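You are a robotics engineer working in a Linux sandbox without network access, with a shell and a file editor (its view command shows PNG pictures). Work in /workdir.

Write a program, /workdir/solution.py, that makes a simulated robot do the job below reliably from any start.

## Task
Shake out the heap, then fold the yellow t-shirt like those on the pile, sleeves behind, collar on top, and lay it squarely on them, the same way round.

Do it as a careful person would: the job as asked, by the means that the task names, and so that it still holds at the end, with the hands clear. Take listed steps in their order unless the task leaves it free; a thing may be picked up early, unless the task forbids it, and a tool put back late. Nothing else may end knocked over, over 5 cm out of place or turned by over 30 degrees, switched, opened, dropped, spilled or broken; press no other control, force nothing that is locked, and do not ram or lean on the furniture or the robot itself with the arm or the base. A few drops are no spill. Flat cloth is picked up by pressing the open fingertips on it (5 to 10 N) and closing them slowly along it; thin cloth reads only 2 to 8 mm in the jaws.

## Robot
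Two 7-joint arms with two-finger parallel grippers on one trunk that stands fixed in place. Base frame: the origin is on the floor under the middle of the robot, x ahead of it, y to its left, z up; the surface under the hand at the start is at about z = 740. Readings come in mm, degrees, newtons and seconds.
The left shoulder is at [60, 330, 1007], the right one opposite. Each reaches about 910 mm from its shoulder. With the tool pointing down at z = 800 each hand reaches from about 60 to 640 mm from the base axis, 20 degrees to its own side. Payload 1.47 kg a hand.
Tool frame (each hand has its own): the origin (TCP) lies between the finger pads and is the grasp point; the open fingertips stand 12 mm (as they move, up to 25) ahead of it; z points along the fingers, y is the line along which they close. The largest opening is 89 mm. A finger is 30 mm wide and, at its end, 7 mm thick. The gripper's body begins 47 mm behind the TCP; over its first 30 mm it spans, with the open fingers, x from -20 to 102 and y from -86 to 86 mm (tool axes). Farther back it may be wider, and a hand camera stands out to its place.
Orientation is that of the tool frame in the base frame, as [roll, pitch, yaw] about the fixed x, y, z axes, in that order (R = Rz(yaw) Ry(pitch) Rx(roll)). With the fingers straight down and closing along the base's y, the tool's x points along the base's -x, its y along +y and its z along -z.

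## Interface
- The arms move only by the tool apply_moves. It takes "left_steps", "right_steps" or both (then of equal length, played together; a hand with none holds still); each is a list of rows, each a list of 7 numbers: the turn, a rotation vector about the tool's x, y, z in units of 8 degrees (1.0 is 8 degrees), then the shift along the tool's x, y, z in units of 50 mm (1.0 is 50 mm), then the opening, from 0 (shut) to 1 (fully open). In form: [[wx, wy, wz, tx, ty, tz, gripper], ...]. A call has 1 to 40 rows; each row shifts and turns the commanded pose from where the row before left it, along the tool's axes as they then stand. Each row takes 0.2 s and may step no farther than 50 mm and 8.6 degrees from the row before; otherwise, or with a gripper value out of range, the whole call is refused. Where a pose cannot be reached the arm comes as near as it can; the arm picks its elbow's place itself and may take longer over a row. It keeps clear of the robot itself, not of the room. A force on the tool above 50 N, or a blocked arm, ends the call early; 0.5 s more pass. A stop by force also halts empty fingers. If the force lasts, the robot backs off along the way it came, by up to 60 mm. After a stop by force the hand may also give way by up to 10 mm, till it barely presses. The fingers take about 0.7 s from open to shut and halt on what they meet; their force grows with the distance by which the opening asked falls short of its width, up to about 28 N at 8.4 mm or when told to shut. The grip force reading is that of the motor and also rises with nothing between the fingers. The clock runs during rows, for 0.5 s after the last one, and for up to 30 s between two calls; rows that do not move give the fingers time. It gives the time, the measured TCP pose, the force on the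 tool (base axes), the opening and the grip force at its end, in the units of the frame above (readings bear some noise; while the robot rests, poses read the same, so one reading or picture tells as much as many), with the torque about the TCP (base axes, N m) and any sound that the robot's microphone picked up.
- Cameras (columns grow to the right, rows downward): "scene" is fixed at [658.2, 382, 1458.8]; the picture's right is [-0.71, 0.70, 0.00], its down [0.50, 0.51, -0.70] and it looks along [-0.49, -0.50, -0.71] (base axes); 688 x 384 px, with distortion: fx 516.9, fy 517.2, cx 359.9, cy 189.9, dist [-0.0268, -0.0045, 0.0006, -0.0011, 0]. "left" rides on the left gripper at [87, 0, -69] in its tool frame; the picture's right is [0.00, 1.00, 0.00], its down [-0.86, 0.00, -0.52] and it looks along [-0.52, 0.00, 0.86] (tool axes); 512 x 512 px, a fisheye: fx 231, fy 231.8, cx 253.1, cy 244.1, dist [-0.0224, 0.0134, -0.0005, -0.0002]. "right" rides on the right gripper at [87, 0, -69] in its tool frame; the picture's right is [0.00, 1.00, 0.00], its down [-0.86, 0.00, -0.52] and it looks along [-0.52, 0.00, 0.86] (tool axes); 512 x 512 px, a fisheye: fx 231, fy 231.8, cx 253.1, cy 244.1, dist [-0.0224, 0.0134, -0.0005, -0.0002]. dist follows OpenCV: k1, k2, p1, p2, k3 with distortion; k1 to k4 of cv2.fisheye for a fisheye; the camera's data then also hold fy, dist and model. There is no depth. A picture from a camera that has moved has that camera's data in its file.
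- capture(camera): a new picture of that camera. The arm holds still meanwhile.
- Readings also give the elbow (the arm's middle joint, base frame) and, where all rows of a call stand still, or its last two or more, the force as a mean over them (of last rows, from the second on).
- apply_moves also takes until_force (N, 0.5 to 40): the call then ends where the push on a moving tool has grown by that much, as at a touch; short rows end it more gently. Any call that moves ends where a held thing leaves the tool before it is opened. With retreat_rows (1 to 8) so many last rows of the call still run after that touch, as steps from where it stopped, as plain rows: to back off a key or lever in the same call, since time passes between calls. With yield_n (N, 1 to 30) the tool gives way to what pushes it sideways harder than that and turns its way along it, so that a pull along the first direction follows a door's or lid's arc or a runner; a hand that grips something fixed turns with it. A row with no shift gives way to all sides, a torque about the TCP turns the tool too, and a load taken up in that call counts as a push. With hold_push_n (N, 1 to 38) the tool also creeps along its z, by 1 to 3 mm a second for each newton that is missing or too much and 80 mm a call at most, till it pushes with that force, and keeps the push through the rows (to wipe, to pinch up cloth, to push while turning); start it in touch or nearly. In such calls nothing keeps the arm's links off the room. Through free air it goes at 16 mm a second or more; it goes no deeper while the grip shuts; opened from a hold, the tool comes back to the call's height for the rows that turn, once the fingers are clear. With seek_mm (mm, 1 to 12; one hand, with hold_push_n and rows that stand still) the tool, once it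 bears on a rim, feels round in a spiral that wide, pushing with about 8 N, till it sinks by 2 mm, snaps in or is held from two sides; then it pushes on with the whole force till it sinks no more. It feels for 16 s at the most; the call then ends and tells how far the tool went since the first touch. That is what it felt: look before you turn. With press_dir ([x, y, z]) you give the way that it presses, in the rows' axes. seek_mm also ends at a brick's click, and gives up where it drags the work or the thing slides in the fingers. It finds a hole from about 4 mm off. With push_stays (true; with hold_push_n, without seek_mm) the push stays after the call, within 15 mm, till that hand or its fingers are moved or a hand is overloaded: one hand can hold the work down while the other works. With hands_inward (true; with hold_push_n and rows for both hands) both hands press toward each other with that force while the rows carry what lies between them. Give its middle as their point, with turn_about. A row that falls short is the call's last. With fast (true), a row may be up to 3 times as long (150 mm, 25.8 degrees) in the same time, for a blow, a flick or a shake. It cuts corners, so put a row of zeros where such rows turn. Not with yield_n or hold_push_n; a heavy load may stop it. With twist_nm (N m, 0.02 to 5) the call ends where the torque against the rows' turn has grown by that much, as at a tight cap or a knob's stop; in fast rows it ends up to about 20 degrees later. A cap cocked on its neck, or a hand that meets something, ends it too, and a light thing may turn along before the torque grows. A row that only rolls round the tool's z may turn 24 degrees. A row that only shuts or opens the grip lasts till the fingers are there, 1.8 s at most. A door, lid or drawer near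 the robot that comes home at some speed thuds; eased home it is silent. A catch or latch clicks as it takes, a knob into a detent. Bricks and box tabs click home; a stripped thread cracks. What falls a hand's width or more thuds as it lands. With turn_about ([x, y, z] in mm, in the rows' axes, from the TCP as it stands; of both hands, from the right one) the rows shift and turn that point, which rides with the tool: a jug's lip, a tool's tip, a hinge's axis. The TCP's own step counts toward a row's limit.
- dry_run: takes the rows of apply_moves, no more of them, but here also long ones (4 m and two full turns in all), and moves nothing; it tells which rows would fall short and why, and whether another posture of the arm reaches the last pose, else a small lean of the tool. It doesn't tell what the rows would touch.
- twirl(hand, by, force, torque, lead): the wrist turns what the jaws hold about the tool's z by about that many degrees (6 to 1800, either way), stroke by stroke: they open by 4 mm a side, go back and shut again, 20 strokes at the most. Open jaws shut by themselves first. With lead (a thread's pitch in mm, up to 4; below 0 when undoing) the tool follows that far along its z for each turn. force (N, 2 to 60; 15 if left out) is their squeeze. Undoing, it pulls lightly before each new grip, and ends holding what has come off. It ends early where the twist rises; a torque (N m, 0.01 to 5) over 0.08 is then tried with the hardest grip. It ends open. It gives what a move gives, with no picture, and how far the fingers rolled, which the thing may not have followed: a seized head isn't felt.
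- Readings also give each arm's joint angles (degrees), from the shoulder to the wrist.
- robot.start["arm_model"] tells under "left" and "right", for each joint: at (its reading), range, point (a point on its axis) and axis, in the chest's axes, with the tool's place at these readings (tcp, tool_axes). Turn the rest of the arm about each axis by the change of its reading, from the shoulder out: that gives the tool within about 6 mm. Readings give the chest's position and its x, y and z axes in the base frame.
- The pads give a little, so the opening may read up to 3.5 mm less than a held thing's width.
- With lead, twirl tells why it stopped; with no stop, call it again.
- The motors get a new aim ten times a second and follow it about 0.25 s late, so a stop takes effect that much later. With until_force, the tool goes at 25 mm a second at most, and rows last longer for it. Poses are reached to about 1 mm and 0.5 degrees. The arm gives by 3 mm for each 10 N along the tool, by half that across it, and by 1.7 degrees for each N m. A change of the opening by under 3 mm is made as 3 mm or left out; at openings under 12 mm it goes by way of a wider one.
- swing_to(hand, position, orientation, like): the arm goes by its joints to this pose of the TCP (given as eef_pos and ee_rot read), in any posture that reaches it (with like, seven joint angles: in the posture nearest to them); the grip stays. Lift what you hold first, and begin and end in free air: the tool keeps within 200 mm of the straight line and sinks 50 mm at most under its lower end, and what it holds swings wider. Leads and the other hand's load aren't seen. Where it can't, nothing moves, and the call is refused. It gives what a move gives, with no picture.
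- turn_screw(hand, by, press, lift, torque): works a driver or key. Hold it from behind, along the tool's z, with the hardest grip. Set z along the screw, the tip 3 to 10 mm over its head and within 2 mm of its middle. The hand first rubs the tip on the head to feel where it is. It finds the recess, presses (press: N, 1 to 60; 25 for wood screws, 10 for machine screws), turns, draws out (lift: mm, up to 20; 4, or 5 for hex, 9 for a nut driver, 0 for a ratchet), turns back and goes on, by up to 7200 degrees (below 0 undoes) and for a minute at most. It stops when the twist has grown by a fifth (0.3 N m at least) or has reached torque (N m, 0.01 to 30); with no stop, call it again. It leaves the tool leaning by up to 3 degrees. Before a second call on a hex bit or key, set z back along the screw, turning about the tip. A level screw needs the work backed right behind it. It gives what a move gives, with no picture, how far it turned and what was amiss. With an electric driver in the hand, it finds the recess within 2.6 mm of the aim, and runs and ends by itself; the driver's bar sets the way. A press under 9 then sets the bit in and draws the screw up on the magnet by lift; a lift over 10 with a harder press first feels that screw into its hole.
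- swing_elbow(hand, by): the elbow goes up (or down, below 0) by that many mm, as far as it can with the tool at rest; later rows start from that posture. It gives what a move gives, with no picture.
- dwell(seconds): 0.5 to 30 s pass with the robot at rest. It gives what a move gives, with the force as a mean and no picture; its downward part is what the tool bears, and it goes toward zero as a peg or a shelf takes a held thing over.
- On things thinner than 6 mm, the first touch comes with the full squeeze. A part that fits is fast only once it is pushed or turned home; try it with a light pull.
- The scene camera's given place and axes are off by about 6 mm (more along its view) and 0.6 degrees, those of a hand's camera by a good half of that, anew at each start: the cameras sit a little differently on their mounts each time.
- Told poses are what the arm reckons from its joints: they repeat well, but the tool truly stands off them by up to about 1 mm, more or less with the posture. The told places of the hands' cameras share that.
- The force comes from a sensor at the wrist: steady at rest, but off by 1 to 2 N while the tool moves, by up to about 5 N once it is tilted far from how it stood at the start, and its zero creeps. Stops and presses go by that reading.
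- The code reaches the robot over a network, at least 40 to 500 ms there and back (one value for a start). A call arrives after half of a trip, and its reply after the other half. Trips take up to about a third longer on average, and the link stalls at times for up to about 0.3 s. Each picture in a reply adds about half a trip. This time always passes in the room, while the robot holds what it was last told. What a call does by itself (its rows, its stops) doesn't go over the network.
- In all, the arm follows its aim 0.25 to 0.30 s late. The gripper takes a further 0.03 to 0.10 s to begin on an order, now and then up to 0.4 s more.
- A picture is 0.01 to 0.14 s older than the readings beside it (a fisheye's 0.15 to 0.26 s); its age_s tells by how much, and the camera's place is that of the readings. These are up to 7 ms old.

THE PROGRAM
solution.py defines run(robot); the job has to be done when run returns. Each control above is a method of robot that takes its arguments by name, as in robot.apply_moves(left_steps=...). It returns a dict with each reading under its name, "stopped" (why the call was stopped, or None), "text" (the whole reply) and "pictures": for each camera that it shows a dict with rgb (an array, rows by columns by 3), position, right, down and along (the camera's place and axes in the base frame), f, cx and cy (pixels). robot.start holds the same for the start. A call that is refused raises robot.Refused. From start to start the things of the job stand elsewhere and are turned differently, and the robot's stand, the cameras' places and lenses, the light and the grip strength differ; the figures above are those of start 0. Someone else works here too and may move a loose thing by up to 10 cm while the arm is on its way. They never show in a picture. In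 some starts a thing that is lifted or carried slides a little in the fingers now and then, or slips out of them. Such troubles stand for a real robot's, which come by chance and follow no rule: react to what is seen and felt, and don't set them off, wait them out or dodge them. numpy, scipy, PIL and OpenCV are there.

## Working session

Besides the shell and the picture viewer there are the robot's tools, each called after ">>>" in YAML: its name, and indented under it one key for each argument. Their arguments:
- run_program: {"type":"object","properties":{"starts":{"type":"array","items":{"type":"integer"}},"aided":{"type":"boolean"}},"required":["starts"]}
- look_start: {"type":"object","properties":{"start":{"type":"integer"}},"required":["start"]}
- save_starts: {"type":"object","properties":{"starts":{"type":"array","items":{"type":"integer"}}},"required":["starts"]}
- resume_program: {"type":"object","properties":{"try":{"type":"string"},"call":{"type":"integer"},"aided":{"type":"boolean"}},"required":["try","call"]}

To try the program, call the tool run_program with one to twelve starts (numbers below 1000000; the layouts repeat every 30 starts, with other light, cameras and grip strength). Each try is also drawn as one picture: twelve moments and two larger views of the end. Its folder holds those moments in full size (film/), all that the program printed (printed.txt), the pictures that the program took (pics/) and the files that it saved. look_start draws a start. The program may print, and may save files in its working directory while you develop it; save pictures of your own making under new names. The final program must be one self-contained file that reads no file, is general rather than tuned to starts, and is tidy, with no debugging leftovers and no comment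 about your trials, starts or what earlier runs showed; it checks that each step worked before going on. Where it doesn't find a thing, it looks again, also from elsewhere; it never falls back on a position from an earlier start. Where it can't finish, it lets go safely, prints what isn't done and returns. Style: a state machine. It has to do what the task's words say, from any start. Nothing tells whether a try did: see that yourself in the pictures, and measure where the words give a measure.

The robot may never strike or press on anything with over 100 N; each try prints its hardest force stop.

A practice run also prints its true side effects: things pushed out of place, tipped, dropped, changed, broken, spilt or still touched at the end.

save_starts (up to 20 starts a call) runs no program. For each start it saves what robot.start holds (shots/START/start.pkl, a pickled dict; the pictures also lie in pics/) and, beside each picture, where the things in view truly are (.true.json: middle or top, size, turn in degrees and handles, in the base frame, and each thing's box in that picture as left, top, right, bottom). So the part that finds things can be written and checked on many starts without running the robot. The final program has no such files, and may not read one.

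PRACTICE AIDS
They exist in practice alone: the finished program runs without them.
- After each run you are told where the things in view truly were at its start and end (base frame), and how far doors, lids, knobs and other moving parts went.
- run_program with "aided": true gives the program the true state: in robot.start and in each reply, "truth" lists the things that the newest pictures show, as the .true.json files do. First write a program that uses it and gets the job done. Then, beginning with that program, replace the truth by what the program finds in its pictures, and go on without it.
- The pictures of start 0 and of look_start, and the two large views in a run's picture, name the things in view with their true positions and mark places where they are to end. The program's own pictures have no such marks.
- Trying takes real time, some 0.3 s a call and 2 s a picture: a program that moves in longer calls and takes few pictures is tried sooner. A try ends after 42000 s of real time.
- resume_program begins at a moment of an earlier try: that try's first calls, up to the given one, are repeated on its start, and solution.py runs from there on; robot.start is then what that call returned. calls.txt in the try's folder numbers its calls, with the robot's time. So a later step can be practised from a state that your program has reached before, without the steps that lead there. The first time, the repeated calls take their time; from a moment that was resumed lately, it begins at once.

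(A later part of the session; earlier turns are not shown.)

```bash
cd /workdir; ls; wc -l src/*.py; cat solution.py; cat src/job.py
```

```text
old
pics
runs
shots
solution.py
src
start0
tmp
tools
   77 src/dev.py
  426 src/job.py
  263 src/motion.py
  317 src/vision.py
 1083 total
import sys; sys.path.insert(0,'/workdir/src')
from dev import *
def v(o,s,e=1,l=.3,**k): return dict(STACK_OPENING=o,STACK_SLACK=s,SLACK_EARLY=e,SLACK_LATE=l,**k)
V={61:v(.8,30),63:v(1,30),65:v(.8,0),67:v(1,0),68:v(.8,45),71:v(.55,45),72:v(.8,30,0),78:v(.8,30,1,0),82:v(.8,30,1,.8),85:v(.8,20),
   79:dict(jumble=1),83:dict(jumble=1)}
class J(DevJob):
    def survey(s):
        nxt=super().survey()
        if OPT.get('jumble') and 'fet' not in s.states: return s.fetch
        return nxt
def options(n): return V.get(n,{})
def run(robot):
    go(robot,J,limit=158,file=True,**options(int(os.getcwd().split('start')[-1])))
from contextlib import suppress
import numpy as np
from vision import *
from motion import *

MOST_MISHAPS = 10
LAST_ATTEMPT = 520      # s on the robot's clock after which no step is begun afresh
LAST_REFOLD = 380       # s after which a shirt that lies badly on the pile is left there
HEM_X = 233.0           # where the hem is laid, ahead of the robot
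TAUT = 3                # mm by which the hands part to hold an edge straight
CREASE_OFFSETS = (-3, 5)  # first crease beyond half the pile's width, at the shoulder and at the hem
STRIP_EXTRAS = (-5, 5)  # second crease from the first, beyond the pile's width
FOLD_EXTRA = 16         # the half fold from the collar, beyond the pile's length
STACK_OPENING = 0.8
STACK_INSET = 18
STACK_SLACK = 30
SLACK_EARLY = 1
SLACK_LATE = 0.3
STACK_GOAL = 16
STACK_TOE = 0


def yaw_for(hand, closing, preferred):
    """The yaw nearest the preferred one that the wrist can reach, at which the fingers close along a line."""
    yaw = preferred + (heading(closing) - preferred) % 180 - 90
    return yaw - np.sign(yaw) * 180 * (abs(yaw) > 280) + YAWS[hand] * (yaw * YAWS[hand] < 0)


def in_reach(hand, point):
    return 175 < np.linalg.norm(point - SHOULDERS[hand][:2]) < 730 and point[0] > 195


def paired(points, leftward=90):
    """Shares two points out among the hands."""
    return dict(zip(HANDS, sorted(points, key=lambda point: -point @ toward(leftward))))


def abreast(centre, z, ahead, span, toe=0):
    """Poses for both hands side by side, their fingers closing along a line.

    The right one leans away from the wall and the left one away from the right one's camera."""
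    leftward = left_of(ahead)
    spots = {hand: centre + side * span / 2 * leftward for hand, side in zip(HANDS, (1, -1))}
    right = max(0, (WALL + 85 - spots['right'][1]) / 4.5)
    left = max(toe, (175 - span + 1.9 * right) / 2.55)
    return {hand: aim(spots[hand], z, yaw + heading(ahead), -lean * leftward)
            for hand, yaw, lean in zip(HANDS, (270, -90), (left, right))}


class Job:
    """The state machine. Each state is a method that returns the next state, or None at the end."""

    def __init__(self, robot):
        self.hands = Hands(robot)
        self.shirt = self.layout = self.pile = self.clearance = None
        self.things = np.zeros(View.SHAPE, bool)
        self.done = []
        self.mishaps = self.mishaps_in_a_row = self.lays = 0
        self.held_by_sleeves = False

    def run(self):
        state = self.start
        while state:
            try:
                following = state()
                self.done.append(state)
                if state not in (self.survey, self.recover):
                    self.mishaps_in_a_row = 0
            except (Mishap, self.hands.robot.Refused) as mishap:
                print(f'{state.__name__}: {mishap}')
                self.mishaps += 1
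                self.mishaps_in_a_row += 1
                following = self.recover if self.mishaps_in_a_row < 6 else self.give_up
            state = following

    # Looking

    def rising(self):
        """Legs that take the hands up off the table, a little toward their rests."""
        hands = self.hands
        up = {hand: aim(hands.xy(hand) + 0.12 * (RESTS[hand][:2] - hands.xy(hand)), max(hands.height(hand), TABLE + 130))
              for hand in HANDS}
        return [leg(**up, speed=300)] if min(map(hands.height, HANDS)) < TABLE + 129 else []

    def withdraw(self):
        """Takes the empty hands up and back to their rests."""
        hands, rising = self.hands, self.rising()
        home = leg(rest('left'), rest('right'), speed=600)
        if abs(hands.joints('right')[2]) < 60 and hands.is_safe(hands.plan([*rising, home]), (5, 15)):
            hands.move(*rising, home)
        else:
            hands.move(*rising, leg(left=rest('left', np.clip(hands.xy('right')[1] + 290, RESTS['left'][1], ASIDE['left']))))
        for hand in ('right', 'left'):
            hands.settle(hand)

    def picture_over(self, y):
        """The right hand's picture from above a line ahead of the robot.

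        Things that are measured this way share the camera's error, so that it cancels between them."""
        self.hands.move(leg(rest('left', max(RESTS['left'][1], y + 290)), rest('right', y), speed=600))
        return self.hands.picture('right')

    def look(self):
        """Finds the shirt, and notes where other things stand."""
        self.withdraw()
        for hand in HANDS:
            view = View(self.hands.picture(hand))
            self.shirt = view.shirt()
            if self.shirt:
                open_to_view = view.seen & (self.shirt.distance.values > 14)
                self.things = np.where(open_to_view, view.things(open_to_view), self.things)
                self.clearance = Field(self.things, view.ORIGIN, view.CELL)
                return self.shirt
        raise Mishap('the shirt is not in sight')

    def find_pile(self):
        """Measures the pile, from above where it was last seen or else from other places."""
        for y in [*([self.pile.centre[1]] if self.pile else []), RESTS['right'][1], -380, 0]:
            top = View(self.picture_over(y), PILE_TOP - 12).green()
            pile = top and Stack(top)
            if pile and 190 < pile.length < 250 and 155 < pile.width < 210 and pile.fill > 0.85:
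                self.pile = pile
                return
        raise Mishap('the top of the pile is not in sight')

    def lane(self):
        """The line, ahead of the robot, along which the shirt is laid."""
        pile_edge = max(self.pile.world(end * 115, 110)[1] for end in (1, -1))
        return np.clip(pile_edge + 235, 75, 100)

    def covers_pile(self, shirt):
        """Whether more than a tip of the shirt lies over the pile."""
        over = np.abs(self.pile.local(shirt.points)) < (self.pile.length / 2, self.pile.width / 2)
        return np.sum(over.all(axis=1)) * View.CELL ** 2 > 6000

    # Handling

    def grips(self, choices):
        """The first set of grips that is within reach and leaves the outer fingers clear of other things."""
        hands = self.hands
        for grips in choices:
            fingers = [grip.xy - (45 * PINCH_OPENING + 7) * grip.inward + side * left_of(grip.inward)
                       for grip in grips.values() for side in (-15, 0, 15)]
            if (self.clearance(fingers).min() > 8 and all(in_reach(hand, grip.xy) for hand, grip in grips.items())
                    and hands.is_safe(hands.plan([leg(**hands.over(grips, TABLE + lift)) for lift in (75, 0)]))):
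                return grips
        raise Mishap('there is no room for the fingers')

    def let_go(self, away=(0, 0), opening=0.22):
        """Opens the fingers a little and slides them off the cloth."""
        hands = self.hands
        hands.move(leg(aim(grip=opening), aim(grip=opening)),
                   leg(**{hand: aim(hands.xy(hand) + away, hands.height(hand) + 14) for hand in HANDS}, speed=70))

    def shake(self, depth):
        """Legs that shake what the hands hold, twice."""
        hands = self.hands
        return 2 * [leg(**{hand: aim(z=hands.height(hand) - down) for hand in hands.holding}, speed=720)
                    for down in (depth, depth, 0, 0)]

    def stretch(self, longest):
        """Parts the hands till the cloth between them is taut. Gives the span for a slight pull."""
        hands = self.hands
        more = max(longest - hands.span(), 10) / 2 * unit(hands.xy('left') - hands.xy('right'))
        hands.move(leg(aim(hands.xy('left') + more), aim(hands.xy('right') - more), 25), until_force=2.5)
        return hands.span() - 10

    def far_corners(self):
        """The sleeves' tips if they can be told. Else, after a shake that didn't open the shirt, the corner that
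        hung lowest and the held one that is farther from it. Else the two points that lie farthest apart."""
        again = self.done[-2] == self.shake_out
        tips = None if again and self.held_by_sleeves else self.layout.sleeve_tips()
        self.held_by_sleeves = tips is not None
        if tips:
            return tips
        if not again:
            return self.shirt.ends()
        lowest = self.shirt.farthest((1, 0))
        held = [self.shirt.farthest((-0.5, side)) for side in (1, -1)]
        return lowest, max(held, key=lambda point: np.linalg.norm(point - lowest))

    def hang_by_hem(self, direction):
        """Takes both corners of the hem. Gives a function for legs that hold it taut, along the given direction."""
        hands, shirt, hem = self.hands, self.shirt, self.layout.hem()
        down = left_of(unit(hem[0] - hem[1]))
        corners = paired(hem, 90 - 60 * down[1])
        turn = wrapped(direction - heading(corners['left'] - corners['right']))
        hands.pinch(self.grips({hand: Grip(shirt.rim(corner + inset * unit(np.mean(hem, axis=0) - corner), down) - 15 * down,
                                           yaw_for(hand, down, 0.9 * YAWS[hand] - turn / 2), -down)
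                                for hand, corner in corners.items()} for inset in range(17, 70, 4)))
        between = hands.xy('left') - hands.xy('right')
        middle, span = hands.xy('right') + between / 2, hands.span() + TAUT
        yaws = {hand: hands.yaw(hand) for hand in HANDS}

        def held(xy, lift, speed, share=1):
            half = span / 2 * toward(heading(between) + share * turn)
            return leg(**{hand: aim(xy + sign * half, TABLE + lift, yaws[hand] + share * turn, 0)
                          for hand, sign in zip(HANDS, (1, -1))}, speed=speed)

        top = np.array([440.0, 100.0])
        hands.move(held(middle - 40 * down, 130, 250, 0),
                   *[held(middle + share * (top - middle), 300 + 190 * share, 350, share) for share in (0.25, 0.5, 0.75, 1)])
        return held

    def tuck(self, crease, outward):
        """Lifts one side by its crease and lays it down again with the sleeve and the side trailing underneath.

        The crease is given by a point at the shoulder and one at the hem. Gives these as they then lie."""
        hands, shirt = self.hands, self.shirt
        down = unit(crease[1] - crease[0])
        spots = shirt.rim(crease[0], -down) + 21 * down, shirt.rim(crease[1], down) - 19 * down
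        far, near = HANDS if outward[1] > 0 else HANDS[::-1]
        hands.pinch({hand: Grip(spot, yaw_for(hand, outward, YAWS[hand]), -outward) for hand, spot in zip((far, near), spots)})
        starts = {far: hands.xy(far) - TAUT / 2 * down, near: hands.xy(near) + TAUT / 2 * down}
        highest = {far: 170, near: 120}

        def held(back, lift, speed, lean=35, rows=1):
            shares = {hand: min(highest[hand] / lift, 1) for hand in HANDS}
            return leg(**{hand: aim(starts[hand] - back * shares[hand] * outward, TABLE + lift * shares[hand],
                                    lean=-lean * outward) for hand in HANDS}, speed=speed, rows=rows)

        hands.move(held(25, 75, 200, lean=0), held(145, 170, 200), held(145, 170, 200, rows=2), held(105, 139, 140),
                   held(51, 60, 140), held(-14, 10, 110))
        self.let_go(22 * outward)
        edge = self.look().straight_edge(spots[0] + 15 * down, spots[1] - 15 * down, outward)
        if edge is None:
            raise Mishap('a side does not lie folded behind')
        return edge + np.outer((-36, 34), down)

    def carry(self, middle, ahead, span, length):
        """Draws the hanging strip onto the pile, its ends first.

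        While it hangs the hands come closer, which makes up for its sides springing open."""
        hands, pile = self.hands, self.pile
        turn = wrapped(heading(pile.ahead) - heading(ahead))
        hang, goal = length + 6 - 42 * STACK_OPENING, pile.world(STACK_GOAL - pile.length / 2, 0)

        def held(centre, z, speed, share=1, slack=1):
            return leg(**abreast(centre, z, toward(heading(ahead) + share * turn), span + TAUT - slack * STACK_SLACK,
                                 slack * STACK_TOE), speed=speed)

        above = goal + (hang + 35) * pile.ahead
        hands.move(held(middle, TABLE + 70, 150, 0, SLACK_EARLY), held(middle, TABLE + hang + 20, 180, 0, SLACK_EARLY),
                   *[held(middle + share * (above - middle), PILE_TOP + hang + 25, 220, share, max(share, SLACK_EARLY))
                     for share in (0.25, 0.5, 0.75, 1)])
        self.snapshot()
        hands.move(held(above - 15 * pile.ahead, PILE_TOP + hang - 5, 110),
                   held(above - 75 * pile.ahead, PILE_TOP + hang - 55, 140),
                   held(goal + 65 * pile.ahead, PILE_TOP + 65, 140, slack=SLACK_LATE), held(goal, PILE_TOP + 12, 90, slack=0))
        self.let_go(-12 * pile.ahead, 0.3)

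    def snapshot(self):
        pass

    def fault(self):
        """What is wrong with how the shirt lies on the pile, if anything."""
        pile = self.pile
        shirt = View(self.picture_over(pile.centre[1]), PILE_TOP + 12).shirt()
        if not shirt or not self.covers_pile(shirt):
            return 'the shirt is not on the pile'
        edge = pile.local(shirt.edge)
        beyond = np.array([edge.max(0), -edge.min(0)]) - (pile.length / 2, pile.width / 2)
        if not shirt.shows_print():
            return 'the front of the shirt is not on top'
        if beyond.max() > 28 or beyond.min() < -28:
            return 'the edges of the shirt are off those of the pile'
        return None

    # States

    def start(self):
        for hand in ('right', 'left'):
            self.hands.settle(hand)
        self.find_pile()
        return self.survey

    def survey(self):
        """Looks at the shirt and picks the step that suits how it lies."""
        if self.mishaps > MOST_MISHAPS or self.hands.reading['clock'] > LAST_ATTEMPT:
            return self.give_up
        layout = self.layout = Layout.fit(self.look())
        if self.mishaps_in_a_row > 1 or self.covers_pile(self.shirt):
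            return self.fetch
        if self.shake_out not in self.done or not layout.hem():
            return self.shake_out
        if layout.down[0] > -0.9:
            return self.spread
        if not layout.shows_front():
            return self.turn_round
        return self.fold_sides if self.lays >= 2 else self.spread

    def shake_out(self):
        """Takes the shirt by two far corners, shakes it between them and draws it onto the table."""
        hands, shirt, middle = self.hands, self.shirt, self.lane()
        corners, self.lays = self.far_corners(), 0

        def choices():
            for depth in range(13, 80, 3):
                for leftward in (90, 60, 120):
                    tips = paired(corners, leftward)
                    turn = wrapped(90 - heading(tips['left'] - tips['right']))
                    yield {hand: Grip(tip + depth * shirt.inward(tip), yaw_for(hand, shirt.inward(tip), YAWS[hand] - turn),
                                      shirt.inward(tip)) for hand, tip in tips.items()}

        def held(x, z, span, speed):
            return leg(aim((x, middle + span / 2), z, 180, 0), aim((x, middle - span / 2), z, -180, 0), speed)

        hands.pinch(self.grips(choices()), slide=12)
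        hands.move(leg(aim(z=885), aim(z=885), 300), held(480, 1135, hands.span(), 350))
        hands.move(held(480, 1135, self.stretch(330), 100), *self.shake(70))
        span = self.stretch(490)
        hands.move(held(480, 1135, span, 100), *self.shake(85), held(600, 1075, span, 250), held(580, 1015, span, 200),
                   held(335, 812, span, 225), held(280, 800, span - 70, 200) if span > 400 else held(255, 755, span, 200))
        self.let_go()
        return self.survey

    def spread(self):
        """Hangs the shirt from its hem, shakes it and draws it onto the table with the collar away from the robot."""
        held = self.hang_by_hem(90)
        self.lays += 1
        end, hang = np.array([HEM_X + 30, self.lane()]), HEM[1] - 22
        self.hands.move(*self.shake(70), held(end + (hang + 50, 0), hang + 40, 250), held(end + (hang + 25, 0), hang, 130),
                        held(end + (70, 0), 65, 210), held(end, 12, 120))
        self.let_go((-30, 0))
        return self.survey

    def turn_round(self):
        """Lays the shirt down crosswise. Spread from there, by the other hands, it comes to lie with its front up."""
        held = self.hang_by_hem(0)
        end = self.lane() - 130
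        self.hands.move(held((420, end + 185), 430, 250), held((415, end + 175), 230, 250), held((410, end + 55), 70, 210),
                        held((410, end), 14, 140))
        self.let_go((0, -25))
        return self.survey

    def fold_sides(self):
        """Folds both sides and their sleeves behind, so that a strip as wide as the pile is left."""
        collar, hem = self.layout.collar(), np.mean(self.layout.hem(), axis=0)
        leftward = left_of(unit(collar - hem))
        middle = np.array([collar + 20 * unit(hem - collar), hem])
        crease = self.tuck(middle + np.outer(self.pile.width / 2 + np.array(CREASE_OFFSETS), leftward), leftward)
        self.tuck(crease - np.outer(self.pile.width + np.array(STRIP_EXTRAS), leftward), -leftward)
        return self.stack

    def stack(self):
        """Lifts the strip by its middle, so that it folds in half, and lays it on the pile with the collar on top."""
        self.find_pile()
        shirt = View(self.picture_over(self.shirt.centre[1]), TABLE + 6).shirt()
        strip = shirt and Stack(shirt, -self.layout.down)
        if not strip or strip.length < 385 or abs(strip.width - self.pile.width) > 35 or strip.fill < 0.8:
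            raise Mishap('the shirt does not lie as an even strip')
        length, leftward = self.pile.length + FOLD_EXTRA, left_of(strip.ahead)
        fold = strip.local(shirt.edge)[:, 0].max() - length
        edges = [shirt.rim(strip.world(fold, side * strip.width / 2), side * leftward) for side in (1, -1)]
        middle, span = np.mean(edges, axis=0), np.linalg.norm(edges[0] - edges[1]) - 2 * STACK_INSET
        drift = 13 * strip.ahead
        self.hands.pinch({hand: Grip(pose[:2] - drift / 2, pose[3], drift / (40 * STACK_OPENING), pose[4:6])
                          for hand, pose in abreast(middle, TABLE, strip.ahead, span).items()},
                         TABLE + 4, STACK_OPENING, closing=10)
        self.carry(middle + drift / 2, strip.ahead, span, length)
        return self.inspect

    def inspect(self):
        """Ends the job if the shirt lies well on the pile, and begins it anew if not."""
        self.withdraw()
        fault = self.fault()
        if fault and self.hands.reading['clock'] < LAST_REFOLD:
            print(f'inspect: {fault}')
            return self.survey
        print(f'Not done: {fault}.' if fault else 'The shirt lies folded on the pile.')
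        return None

    def fetch(self):
        """Takes the shirt with one hand, from wherever it lies."""
        shirt = self.shirt
        spots = shirt.points[::7]
        merit = np.minimum(-shirt.distance(spots), self.clearance(spots) - 20)
        if self.covers_pile(shirt):
            shirt = View(self.picture_over(self.pile.centre[1]), PILE_TOP + 12).shirt() or shirt
            spots = shirt.points[::7]
            merit = -shirt.distance(spots) - np.linalg.norm(spots - self.pile.centre, axis=1) / 3
        for spot in spots[np.argsort(-merit)]:
            hand, other = HANDS if spot[1] > 0 else HANDS[::-1]
            if in_reach(hand, spot):
                self.hands.move(leg(**{other: rest(other, ASIDE[other])}))
                self.hands.pinch({hand: Grip(spot, YAWS[hand])}, PILE_TOP, 0.5, pressing=18)
                return self.draw_out
        raise Mishap('the shirt is out of reach')

    def draw_out(self):
        """Lifts the shirt by the one hand that holds it and draws it out on the free table."""
        hands, lane = self.hands, self.lane()
        hand, other = HANDS if 'left' in hands.holding else HANDS[::-1]
        hands.move(leg(**{hand: aim(z=max(hands.height(hand), TABLE + 330)), other: rest(other, ASIDE[other])}, speed=300),
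                   leg(**{hand: aim((520, lane), TABLE + 510, YAWS[hand], 0)}, speed=300))
        hands.move(*self.shake(70), *[leg(**{hand: aim((x, lane), TABLE + lift)}, speed=250)
                                      for x, lift in ((620, 500), (620, 400), (330, 110), (270, 25))])
        self.let_go()
        self.lays = 0
        return self.survey

    def recover(self):
        """Gives up all grips but one, and parts the hands."""
        hands = self.hands
        for hand in HANDS:
            hands.resync(hand)
        keeper = min(hands.holding, key=lambda hand: abs(hands.xy(hand)[1] - 85), default=None)
        hands.move(leg(**{hand: aim() if hand == keeper else aim(grip=PINCH_OPENING) for hand in HANDS}, rows=2),
                   *self.rising())
        hands.move(leg(left=aim(hands.xy('left') + (0, np.clip(300 - hands.xy('left')[1], 0, 150))), speed=300))
        if keeper:
            return self.draw_out
        return self.survey if self.pile else self.start

    def give_up(self):
        """Lets go, gets the hands clear as far as they can move, and tells what is left to do."""
        hands = self.hands
        down = [leg(**{hand: aim(z=PILE_TOP + 60) for hand in hands.holding}, speed=150)]
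        for step in (lambda: hands.holding and hands.move(*down), self.let_go, self.withdraw):
            with suppress(Mishap, hands.robot.Refused):
                step()
        print('Not done: the shirt does not lie folded on the pile.')


def run(robot):
    Job(robot).run()
```

```bash
cd /workdir; cat src/motion.py; cat src/dev.py
```

```text
from collections import namedtuple
import numpy as np
from scipy.spatial.transform import Rotation
from vision import *

HANDS = ('left', 'right')
SHOULDERS = {'left': np.array([60.0, 330, 1007]), 'right': np.array([60.0, -330, 1007])}
RESTS = {'left': (390, 110, 1135), 'right': (420, -200, 1100)}
ASIDE = {'left': 390, 'right': -300}
POSTURES = {'left': (33, -19, 0, 106, 0, 93, 33), 'right': (1, -18, 15, 109, 5, 89, 15)}
YAWS = {'left': 180, 'right': -180}
WALL = -515.0
FINGERTIP = 24.6
PINCH_OPENING = 0.36
EMPTY_GAP = 0.55
ROW_TIME = 0.2
LEAST_ROOM = (-8, -5)

Grip = namedtuple('Grip', 'xy yaw inward lean', defaults=[np.zeros(2), 0])


class Mishap(Exception):
    """A step did not work, so the shirt has to be looked at afresh."""


def aim(xy=None, z=None, yaw=None, lean=None, grip=None):
    """A hand's pose: fingertip place, yaw, lean of the fingers (a level vector, degrees) and opening.

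    What is left out stays as it is."""
    parts = [(xy, 2), (z, 1), (yaw, 1), (lean, 2), (grip, 1)]
    return np.concatenate([np.full(size, np.nan if part is None else part, float) for part, size in parts])


def rest(hand, y=None):
    """A hand's pose for looking down on the table, or the like pose farther to one side."""
    x, resting, z = RESTS[hand]
    return aim((x, resting if y is None else y), z, YAWS[hand], 0, PINCH_OPENING)


def leg(left=None, right=None, speed=500, rows=1):
    """A straight stretch of a path, in at least so many rows and at so many mm a second at most."""
    return {'left': left, 'right': right, 'speed': speed, 'rows': rows}


def tool_frame(hand, pose):
    """TCP and tool axes for a pose. The fingers lean as far as it takes to keep the arm
    from being stretched out or folded up, and its elbow from swinging out behind."""
    reach = pose[:3] - SHOULDERS[hand]
    outward = unit(reach[:2])
    leans = pose[4:6] + np.array(sorted(np.arange(-70, 80, 0.5), key=abs))[:, None] * outward
    tilts = Rotation.from_rotvec(np.c_[leans[:, 1], -leans[:, 0], np.zeros(len(leans))], degrees=True)
    fingers = tilts.apply([0, 0, -1])
    knuckle = reach - (247 + FINGERTIP) * fingers
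    crosswise = knuckle - np.sum(knuckle * fingers, axis=1, keepdims=True) * fingers
    wrist = knuckle - 76 * crosswise / np.maximum(np.linalg.norm(crosswise, axis=1, keepdims=True), 1)
    span = np.linalg.norm(wrist, axis=1)
    forearm = np.linalg.norm(wrist - np.r_[-85 * outward, 285], axis=1)
    excess = np.abs(span - np.clip(span, 172, 625)) + np.maximum(351 - forearm, 0)
    axes = (tilts[int(np.argmin(excess))] * Rotation.from_euler('z', pose[3], degrees=True)).as_matrix() * (-1, 1, -1)
    return pose[:3] - FINGERTIP * axes[:, 2], axes


class Arm:
    """Kinematics of one arm, and its bulk as a set of balls."""
    HAND_BALLS = np.array([(0, 0, 5, 20), (0, 25, -35, 24), (0, -25, -35, 24), (0, 22, -85, 38), (0, -22, -85, 38),
                           (0, 18, -130, 40), (0, -18, -130, 40), (0, 0, -185, 45), (0, 0, -247, 48),
                           (87, 0, -72, 26), (50, 0, -95, 20)], float)

    def __init__(self, model, chest):
        self.zero = np.array(model['at'])
        self.points, self.tcp = np.array(model['point']) + chest, np.array(model['tcp']) + chest
        self.axes = np.array([unit(axis) for axis in model['axis']])
        self.tool = Rotation.from_matrix(np.array(model['tool_axes']).T).as_matrix()

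    def forward(self, angles):
        turns = Rotation.from_rotvec(self.axes * (angles - self.zero)[:, None], degrees=True).as_matrix()
        turn, shift, points, axes = np.eye(3), np.zeros(3), [], []
        for point, axis, joint in zip(self.points, self.axes, turns):
            points.append(turn @ point + shift)
            axes.append(turn @ axis)
            shift = shift + turn @ (point - joint @ point)
            turn = turn @ joint
        return turn @ self.tcp + shift, turn @ self.tool, np.array(points), np.array(axes)

    def follow(self, angles, tcp, tool):
        """The joint angles after moving the tool straight to a pose by the least joint motion."""
        angles = np.array(angles, float)
        steps = 1 + int(np.linalg.norm(tcp - self.forward(angles)[0]) / 12)
        for remaining in [*range(steps, 0, -1), 1]:
            at, turned, points, axes = self.forward(angles)
            rates = np.vstack([np.cross(axes, at - points).T / 1000, axes.T])
            error = np.r_[(tcp - at) / 1000, Rotation.from_matrix(tool @ turned.T).as_rotvec()] / remaining
            angles += np.degrees(rates.T @ np.linalg.solve(rates @ rates.T + 1e-4 * np.eye(6), error))
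        return angles

    def balls(self, angles):
        tcp, tool, points, axes = self.forward(angles)
        hand = np.c_[tcp + self.HAND_BALLS[:, :3] @ tool.T, self.HAND_BALLS[:, 3]]
        back = axes[4] * np.sign(axes[4] @ (points[3] - points[4]))
        forearm = np.c_[points[4] + np.arange(0, 350, 55)[:, None] * back, np.full(7, 50)]
        return np.vstack([hand, forearm, np.r_[points[3], 75]])


class Hands:
    """Moves both hands along paths, keeping track of their poses and of what they hold."""

    def __init__(self, robot):
        self.robot, self.reading = robot, robot.start
        chest = np.array(robot.start.get('chest position', (0, 0, 1007)))
        self.arms = {hand: Arm(robot.start['arm_model'][hand], chest) for hand in HANDS}
        self.poses = {hand: aim(0, 0, YAWS[hand], 0, 1) for hand in HANDS}
        self.frames, self.holding = {}, set()
        for hand in HANDS:
            self.resync(hand)

    def xy(self, hand):
        return self.poses[hand][:2].copy()

    def height(self, hand):
        return self.poses[hand][2]

    def yaw(self, hand):
        return self.poses[hand][3]

    def span(self):
        return np.linalg.norm(self.xy('left') - self.xy('right'))

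    def gap(self, hand):
        return self.reading[hand + '_finger_gap']

    def joints(self, hand):
        return np.array(self.reading[hand + '_joint angles'], float)

    def measured(self, hand):
        axes = Rotation.from_euler('xyz', self.reading[hand + '_ee_rot'], degrees=True).as_matrix()
        return np.array(self.reading[hand + '_eef_pos'], float), axes

    def resync(self, hand):
        """Takes the hand's pose from the readings."""
        tcp, axes = self.frames[hand] = self.measured(hand)
        lean = unit(axes[:2, 2]) * np.degrees(np.arccos(np.clip(-axes[2, 2], -1, 1)))
        upright = Rotation.from_rotvec([-lean[1], lean[0], 0], degrees=True).as_matrix() @ axes
        yaw = self.yaw(hand) + wrapped(heading(-upright[:, 0]) - self.yaw(hand))
        self.poses[hand][:6] = np.r_[tcp + FINGERTIP * axes[:, 2], yaw, lean]

    def swing(self, hand, pose, like):
        tcp, axes = tool_frame(hand, pose)
        self.reading = self.robot.swing_to(hand=hand, position=tcp.tolist(), like=like.tolist(),
                                           orientation=Rotation.from_matrix(axes).as_euler('xyz', True).tolist())
        self.poses[hand] = pose
        self.resync(hand)

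    def settle(self, hand):
        """Swings an empty hand to its rest and to the rest's posture, from which the elbow drifts with use."""
        pose = np.r_[rest(hand)[:6], self.poses[hand][6]]
        like = self.arms[hand].follow(POSTURES[hand], *tool_frame(hand, pose))
        if np.abs(like - self.joints(hand)).max() > 10 or np.linalg.norm(pose[:3] - self.poses[hand][:3]) > 10:
            self.swing(hand, pose, like)

    def plan(self, legs):
        """Splits legs into rows: for each moving hand, a list of poses with their tool frames."""
        movers = [hand for hand in HANDS if any(stretch[hand] is not None for stretch in legs)]
        path = {hand: [(self.poses[hand], *self.frames[hand])] for hand in movers}
        for stretch in legs:
            starts = {hand: path[hand][-1][0] for hand in movers}
            shifts = {hand: np.zeros(7) if stretch[hand] is None else np.nan_to_num(stretch[hand] - starts[hand])
                      for hand in movers}
            longest = max(np.linalg.norm(shift[:3]) for shift in shifts.values())
            rows = max(stretch['rows'], int(np.ceil(longest / (stretch['speed'] * ROW_TIME) - 0.01)))
            for rows in range(rows, rows + 30):
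                added = {hand: [(pose, *tool_frame(hand, pose)) for pose in
                                starts[hand] + np.arange(1, rows + 1)[:, None] / rows * shifts[hand]]
                         for hand in movers}
                steps = np.vstack([self.steps(path[hand][-1:] + added[hand]) for hand in movers])
                if self.size(steps) < 2.9 and all(abs(shift[3]) < 24 * rows for shift in shifts.values()):
                    break
            for hand in movers:
                path[hand] += added[hand]
        return path

    @staticmethod
    def steps(path):
        return np.array([np.r_[Rotation.from_matrix(axes.T @ turned).as_rotvec(degrees=True) / 8,
                               axes.T @ (to - at) / 50, np.clip(pose[6], 0, 1)]
                         for (_, at, axes), (pose, to, turned) in zip(path, path[1:])])

    @staticmethod
    def size(steps):
        """The longest row, as a multiple of what a plain row may be."""
        return max(np.linalg.norm(steps[:, :3], axis=1).max() / 1.07, np.linalg.norm(steps[:, 3:6], axis=1).max())

    def room(self, path):
        """The room between the arms and to the wall, now and after each row of a path."""
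        angles, room = {hand: self.joints(hand) for hand in HANDS}, []
        for row in range(len(next(iter(path.values())))):
            for hand in path:
                angles[hand] = self.arms[hand].follow(angles[hand], *path[hand][row][1:])
            left, right = (self.arms[hand].balls(angles[hand]) for hand in HANDS)
            apart = np.linalg.norm(left[:, None, :3] - right[:, :3], axis=2) - left[:, None, 3] - right[:, 3]
            room.append((apart.min(), min(np.min(right[:, 1] - right[:, 3]), right[-1, 1] - 100) - WALL))
        return np.array(room)

    def is_safe(self, path, least=LEAST_ROOM):
        """Whether a path leaves enough room, or at least as much as there is now."""
        room = self.room(path)
        return bool(np.all(room >= np.minimum(room[0] - 3, least)))

    def move(self, *legs, **options):
        """Runs a path. Raises a Mishap if it is unsafe or ends early, or if the cloth slips out."""
        path = self.plan(legs)
        if not self.is_safe(path):
            raise Mishap('the arms have no room for a move')
        steps = {hand: self.steps(path[hand]) for hand in path}
        count = len(next(iter(steps.values())))
        for first in range(0, count, 40):
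            rows = {hand + '_steps': steps[hand][first:first + 40] for hand in steps}
            fast = {'fast': True} if self.size(np.vstack(list(rows.values()))) > 0.999 else {}
            self.reading = self.robot.apply_moves(**{k: v.tolist() for k, v in rows.items()}, **fast, **options)
            strayed = False
            for hand in path:
                pose, *self.frames[hand] = path[hand][min(first + 40, count)]
                self.poses[hand] = pose.copy()
                if options or np.linalg.norm(self.measured(hand)[0] - self.frames[hand][0]) > 12:
                    strayed = not options
                    self.resync(hand)
            self.holding -= {hand for hand in path if self.poses[hand][6] > 0.05}
            slipped = {hand for hand in self.holding if self.gap(hand) < EMPTY_GAP}
            self.holding -= slipped
            if slipped:
                raise Mishap('the cloth slipped out of a hand')
            if strayed:
                raise Mishap('a move ended early')

    @staticmethod
    def over(grips, height, inset=0, opening=PINCH_OPENING):
        """Poses in which the lowest corner of each hand's fingertips is at a height, over its grip."""
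        poses = {hand: aim(grip.xy + inset * grip.inward, height, grip.yaw, grip.lean, opening)
                 for hand, grip in grips.items()}
        for hand, pose in poses.items():
            pose[2] += np.abs(tool_frame(hand, pose)[1][2, :2]) @ (15, 45 * opening + 7)
            pose[2] -= np.interp(opening, (0.4, 1), (0, 10))
        return poses

    def pinch(self, grips, floor=TABLE, opening=PINCH_OPENING, slide=0, pressing=3, closing=5):
        """Presses the fingertips on the cloth and closes them along it, each for so many rows.

        The finger on a grip's inward side stays and the other gathers the cloth to it. A hand that
        comes up empty tries again, deeper in and pressing harder."""
        for deeper, height, push in ((0, 75, 7), (5, 25, 10), (10, 25, 10)):
            stages = [(height, slide, 500), (18, slide, 200), (6, slide, 60)] + [(6, 0, 500)] * bool(slide)
            self.move(*[leg(**self.over(grips, floor + lift, deeper - short, opening), speed=speed)
                        for lift, short, speed in stages])
            closed = {hand: aim(grip.xy + (deeper + 40 * opening) * grip.inward, grip=0) for hand, grip in grips.items()}
            self.move(leg(**{hand: aim() for hand in grips}, rows=pressing), leg(**closed, rows=closing), hold_push_n=push)
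            self.holding |= {hand for hand in grips if self.gap(hand) >= EMPTY_GAP}
            grips = {hand: grip for hand, grip in grips.items() if hand not in self.holding}
            if not grips:
                return
        self.move(leg(**{hand: aim(grip=opening) for hand in HANDS}, rows=2))
        raise Mishap('a pinch took no cloth')

    def picture(self, hand):
        return self.robot.capture(camera=hand)['pictures'][hand]
import json, os, sys, time, traceback, functools
sys.path.insert(0,'/workdir/src')
import numpy as np
import job, motion, vision
from job import *
LOG=[None]; OPT={}
def log(*a):
    if LOG[0] is None: print(*a)
    else: print(*a,file=LOG[0],flush=True)
def r(a,n=0): return np.round(np.asarray(a,float),n).astype(int if n==0 else float).tolist()
class Stop(Exception): pass
class Spy:
    def __init__(s,robot,limit): s.r=robot; s.start=robot.start; s.Refused=robot.Refused; s.n=0; s.limit=limit; s.note=''
    def __getattr__(s,name):
        def f(**kw):
            l=getattr(s.r,name)(**kw); s.n+=1; s.last=l
            if name=='capture':
                log(s.n,'cap',kw['camera'])
                for t in l.get('truth') or []:
                    if isinstance(t,dict) and t.get('name','').startswith('yellow') and 'own_corners' in t:
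                        log('     T',r(t['own_corners']+[t['neck']]),t['lies_open'],t['top_z'],'C',r(t['corners']))
            else:
                n=len(kw.get('left_steps') or kw.get('right_steps') or [])
                log(s.n,name[:2]+str(n),'t=%.1f'%l['clock'],'|'.join('%s%s F%s g%.1f'%(h[0],r(l[h+'_eef_pos']),r(l[h+'_wrist_force']),l[h+'_finger_gap']) for h in HANDS).replace(', ',','),'e'+str(r(l.get('right_elbow',0))).replace(' ',''),'j'+str(r(l['right_joint angles'][:3])).replace(' ',''),s.note,(l['stopped'] or '')[:50],'REACH' if 'out of reach' in l['text'] else ''); s.note=''
            if l.get('clock',0)>s.limit: raise Stop()
            return l
        return f
STATES='start survey shake_out spread turn_round fold_sides stack inspect fetch draw_out recover give_up'.split()
class DevJob(Job):
    def __init__(s,robot):
        super().__init__(robot); s.spy=robot; s.states=[]
        room=s.hands.room
        def logged(path):
            v=room(path); robot.note='m'+str(r(v.min(0))).replace(', ',',')
            if v.min()<0: log('   MARGIN',r(v.min(0)),'rows',v.argmin(0).tolist(),'of',len(v)-1,'first',r(v[0]))
            return v
        s.hands.room=logged
        for name in STATES: setattr(s,name,s.wrap(name,getattr(s,name)))
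    def wrap(s,name,f):
        def g():
            log('==',name); s.states.append(''.join(w[0] for w in name.split('_')) if '_' in name else 'beg' if name=='start' else name[:3])
            try: return f()
            except (Mishap,s.spy.Refused) as e:
                log('MISHAP',e); s.states.append('!'+str(e)[:22]+'!')
                if s.mishaps>=OPT.get('fails',3): raise Stop()
                raise
        g.__name__=name; return g
    def snapshot(s,camera='scene'):
        if OPT.get('snap',1): log('snap'); s.spy.capture(camera=camera)
    def survey(s):
        nxt=Job.survey(s); L=s.layout
        log('   fit',round(L.score),'area',round(s.shirt.area/100),r(L.pose),'front',L.shows_front(),'hem',r(np.linalg.norm(np.subtract(*L.hem()))) if L.hem() else None,[[r(10*L.match(sd,a,b,11)) for a,b in((NECK,SLEEVE),(SLEEVE,CUFF),(ARMPIT,HEM),(HEM,HEM*(0,1)))] for sd in(1,-1)])
        return nxt
    def tuck(s,crease,outward):
        log('   crease',r(crease)); v=super().tuck(crease,outward); log('   lies  ',r(v),'off',r((v-crease)@outward)); return v
    def carry(s,middle,ahead,span,length):
        log('   carry',r(middle),r(heading(ahead)),r(span),r(length),'pile',r(s.pile.centre),r(heading(s.pile.ahead),1),r([s.pile.length,s.pile.width])); return super().carry(middle,ahead,span,length)
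    def fault(s):
        f=super().fault(); P=s.pile; last=s.spy.last
        y=View(last['pictures']['right'],PILE_TOP+12).shirt()
        if y:
            e=P.local(y.edge); top=e[:,0].max(); w=[e[np.abs(top-e[:,0]-v)<6][:,1] for v in (50,120,195)]
            t=('RESULT',f and 'FAULT','along',r([e[:,0].min(),top]),'sides',[(r(x.max()),r(x.min())) for x in w if len(x)],'pile',r([P.length,P.width])); log('  ',*t); s.states.append(' '.join(map(str,t)))
        log('TRUTH',json.dumps([t for t in last.get('truth') or [] if 'shirt' in t['name']]))
        s.snapshot()
        return f
def go(robot,cls=DevJob,limit=220,file=False,**opt):
    if file: LOG[0]=open('log.txt','w')
    OPT.update(opt); log(opt)
    for k,v in opt.items():
        if k.isupper() and len(k)>1: assert hasattr(job,k),k; setattr(job,k,v)
    J=cls(Spy(robot,limit)); go.job=J
    if hasattr(robot,'job'): robot.job=J
    try: J.run()
    except Stop: J.states.append('TIME')
    except Exception: log(traceback.format_exc()); J.states.append(traceback.format_exc()[-200:])
    print(*[x for x in J.states if x!='sur'])
```

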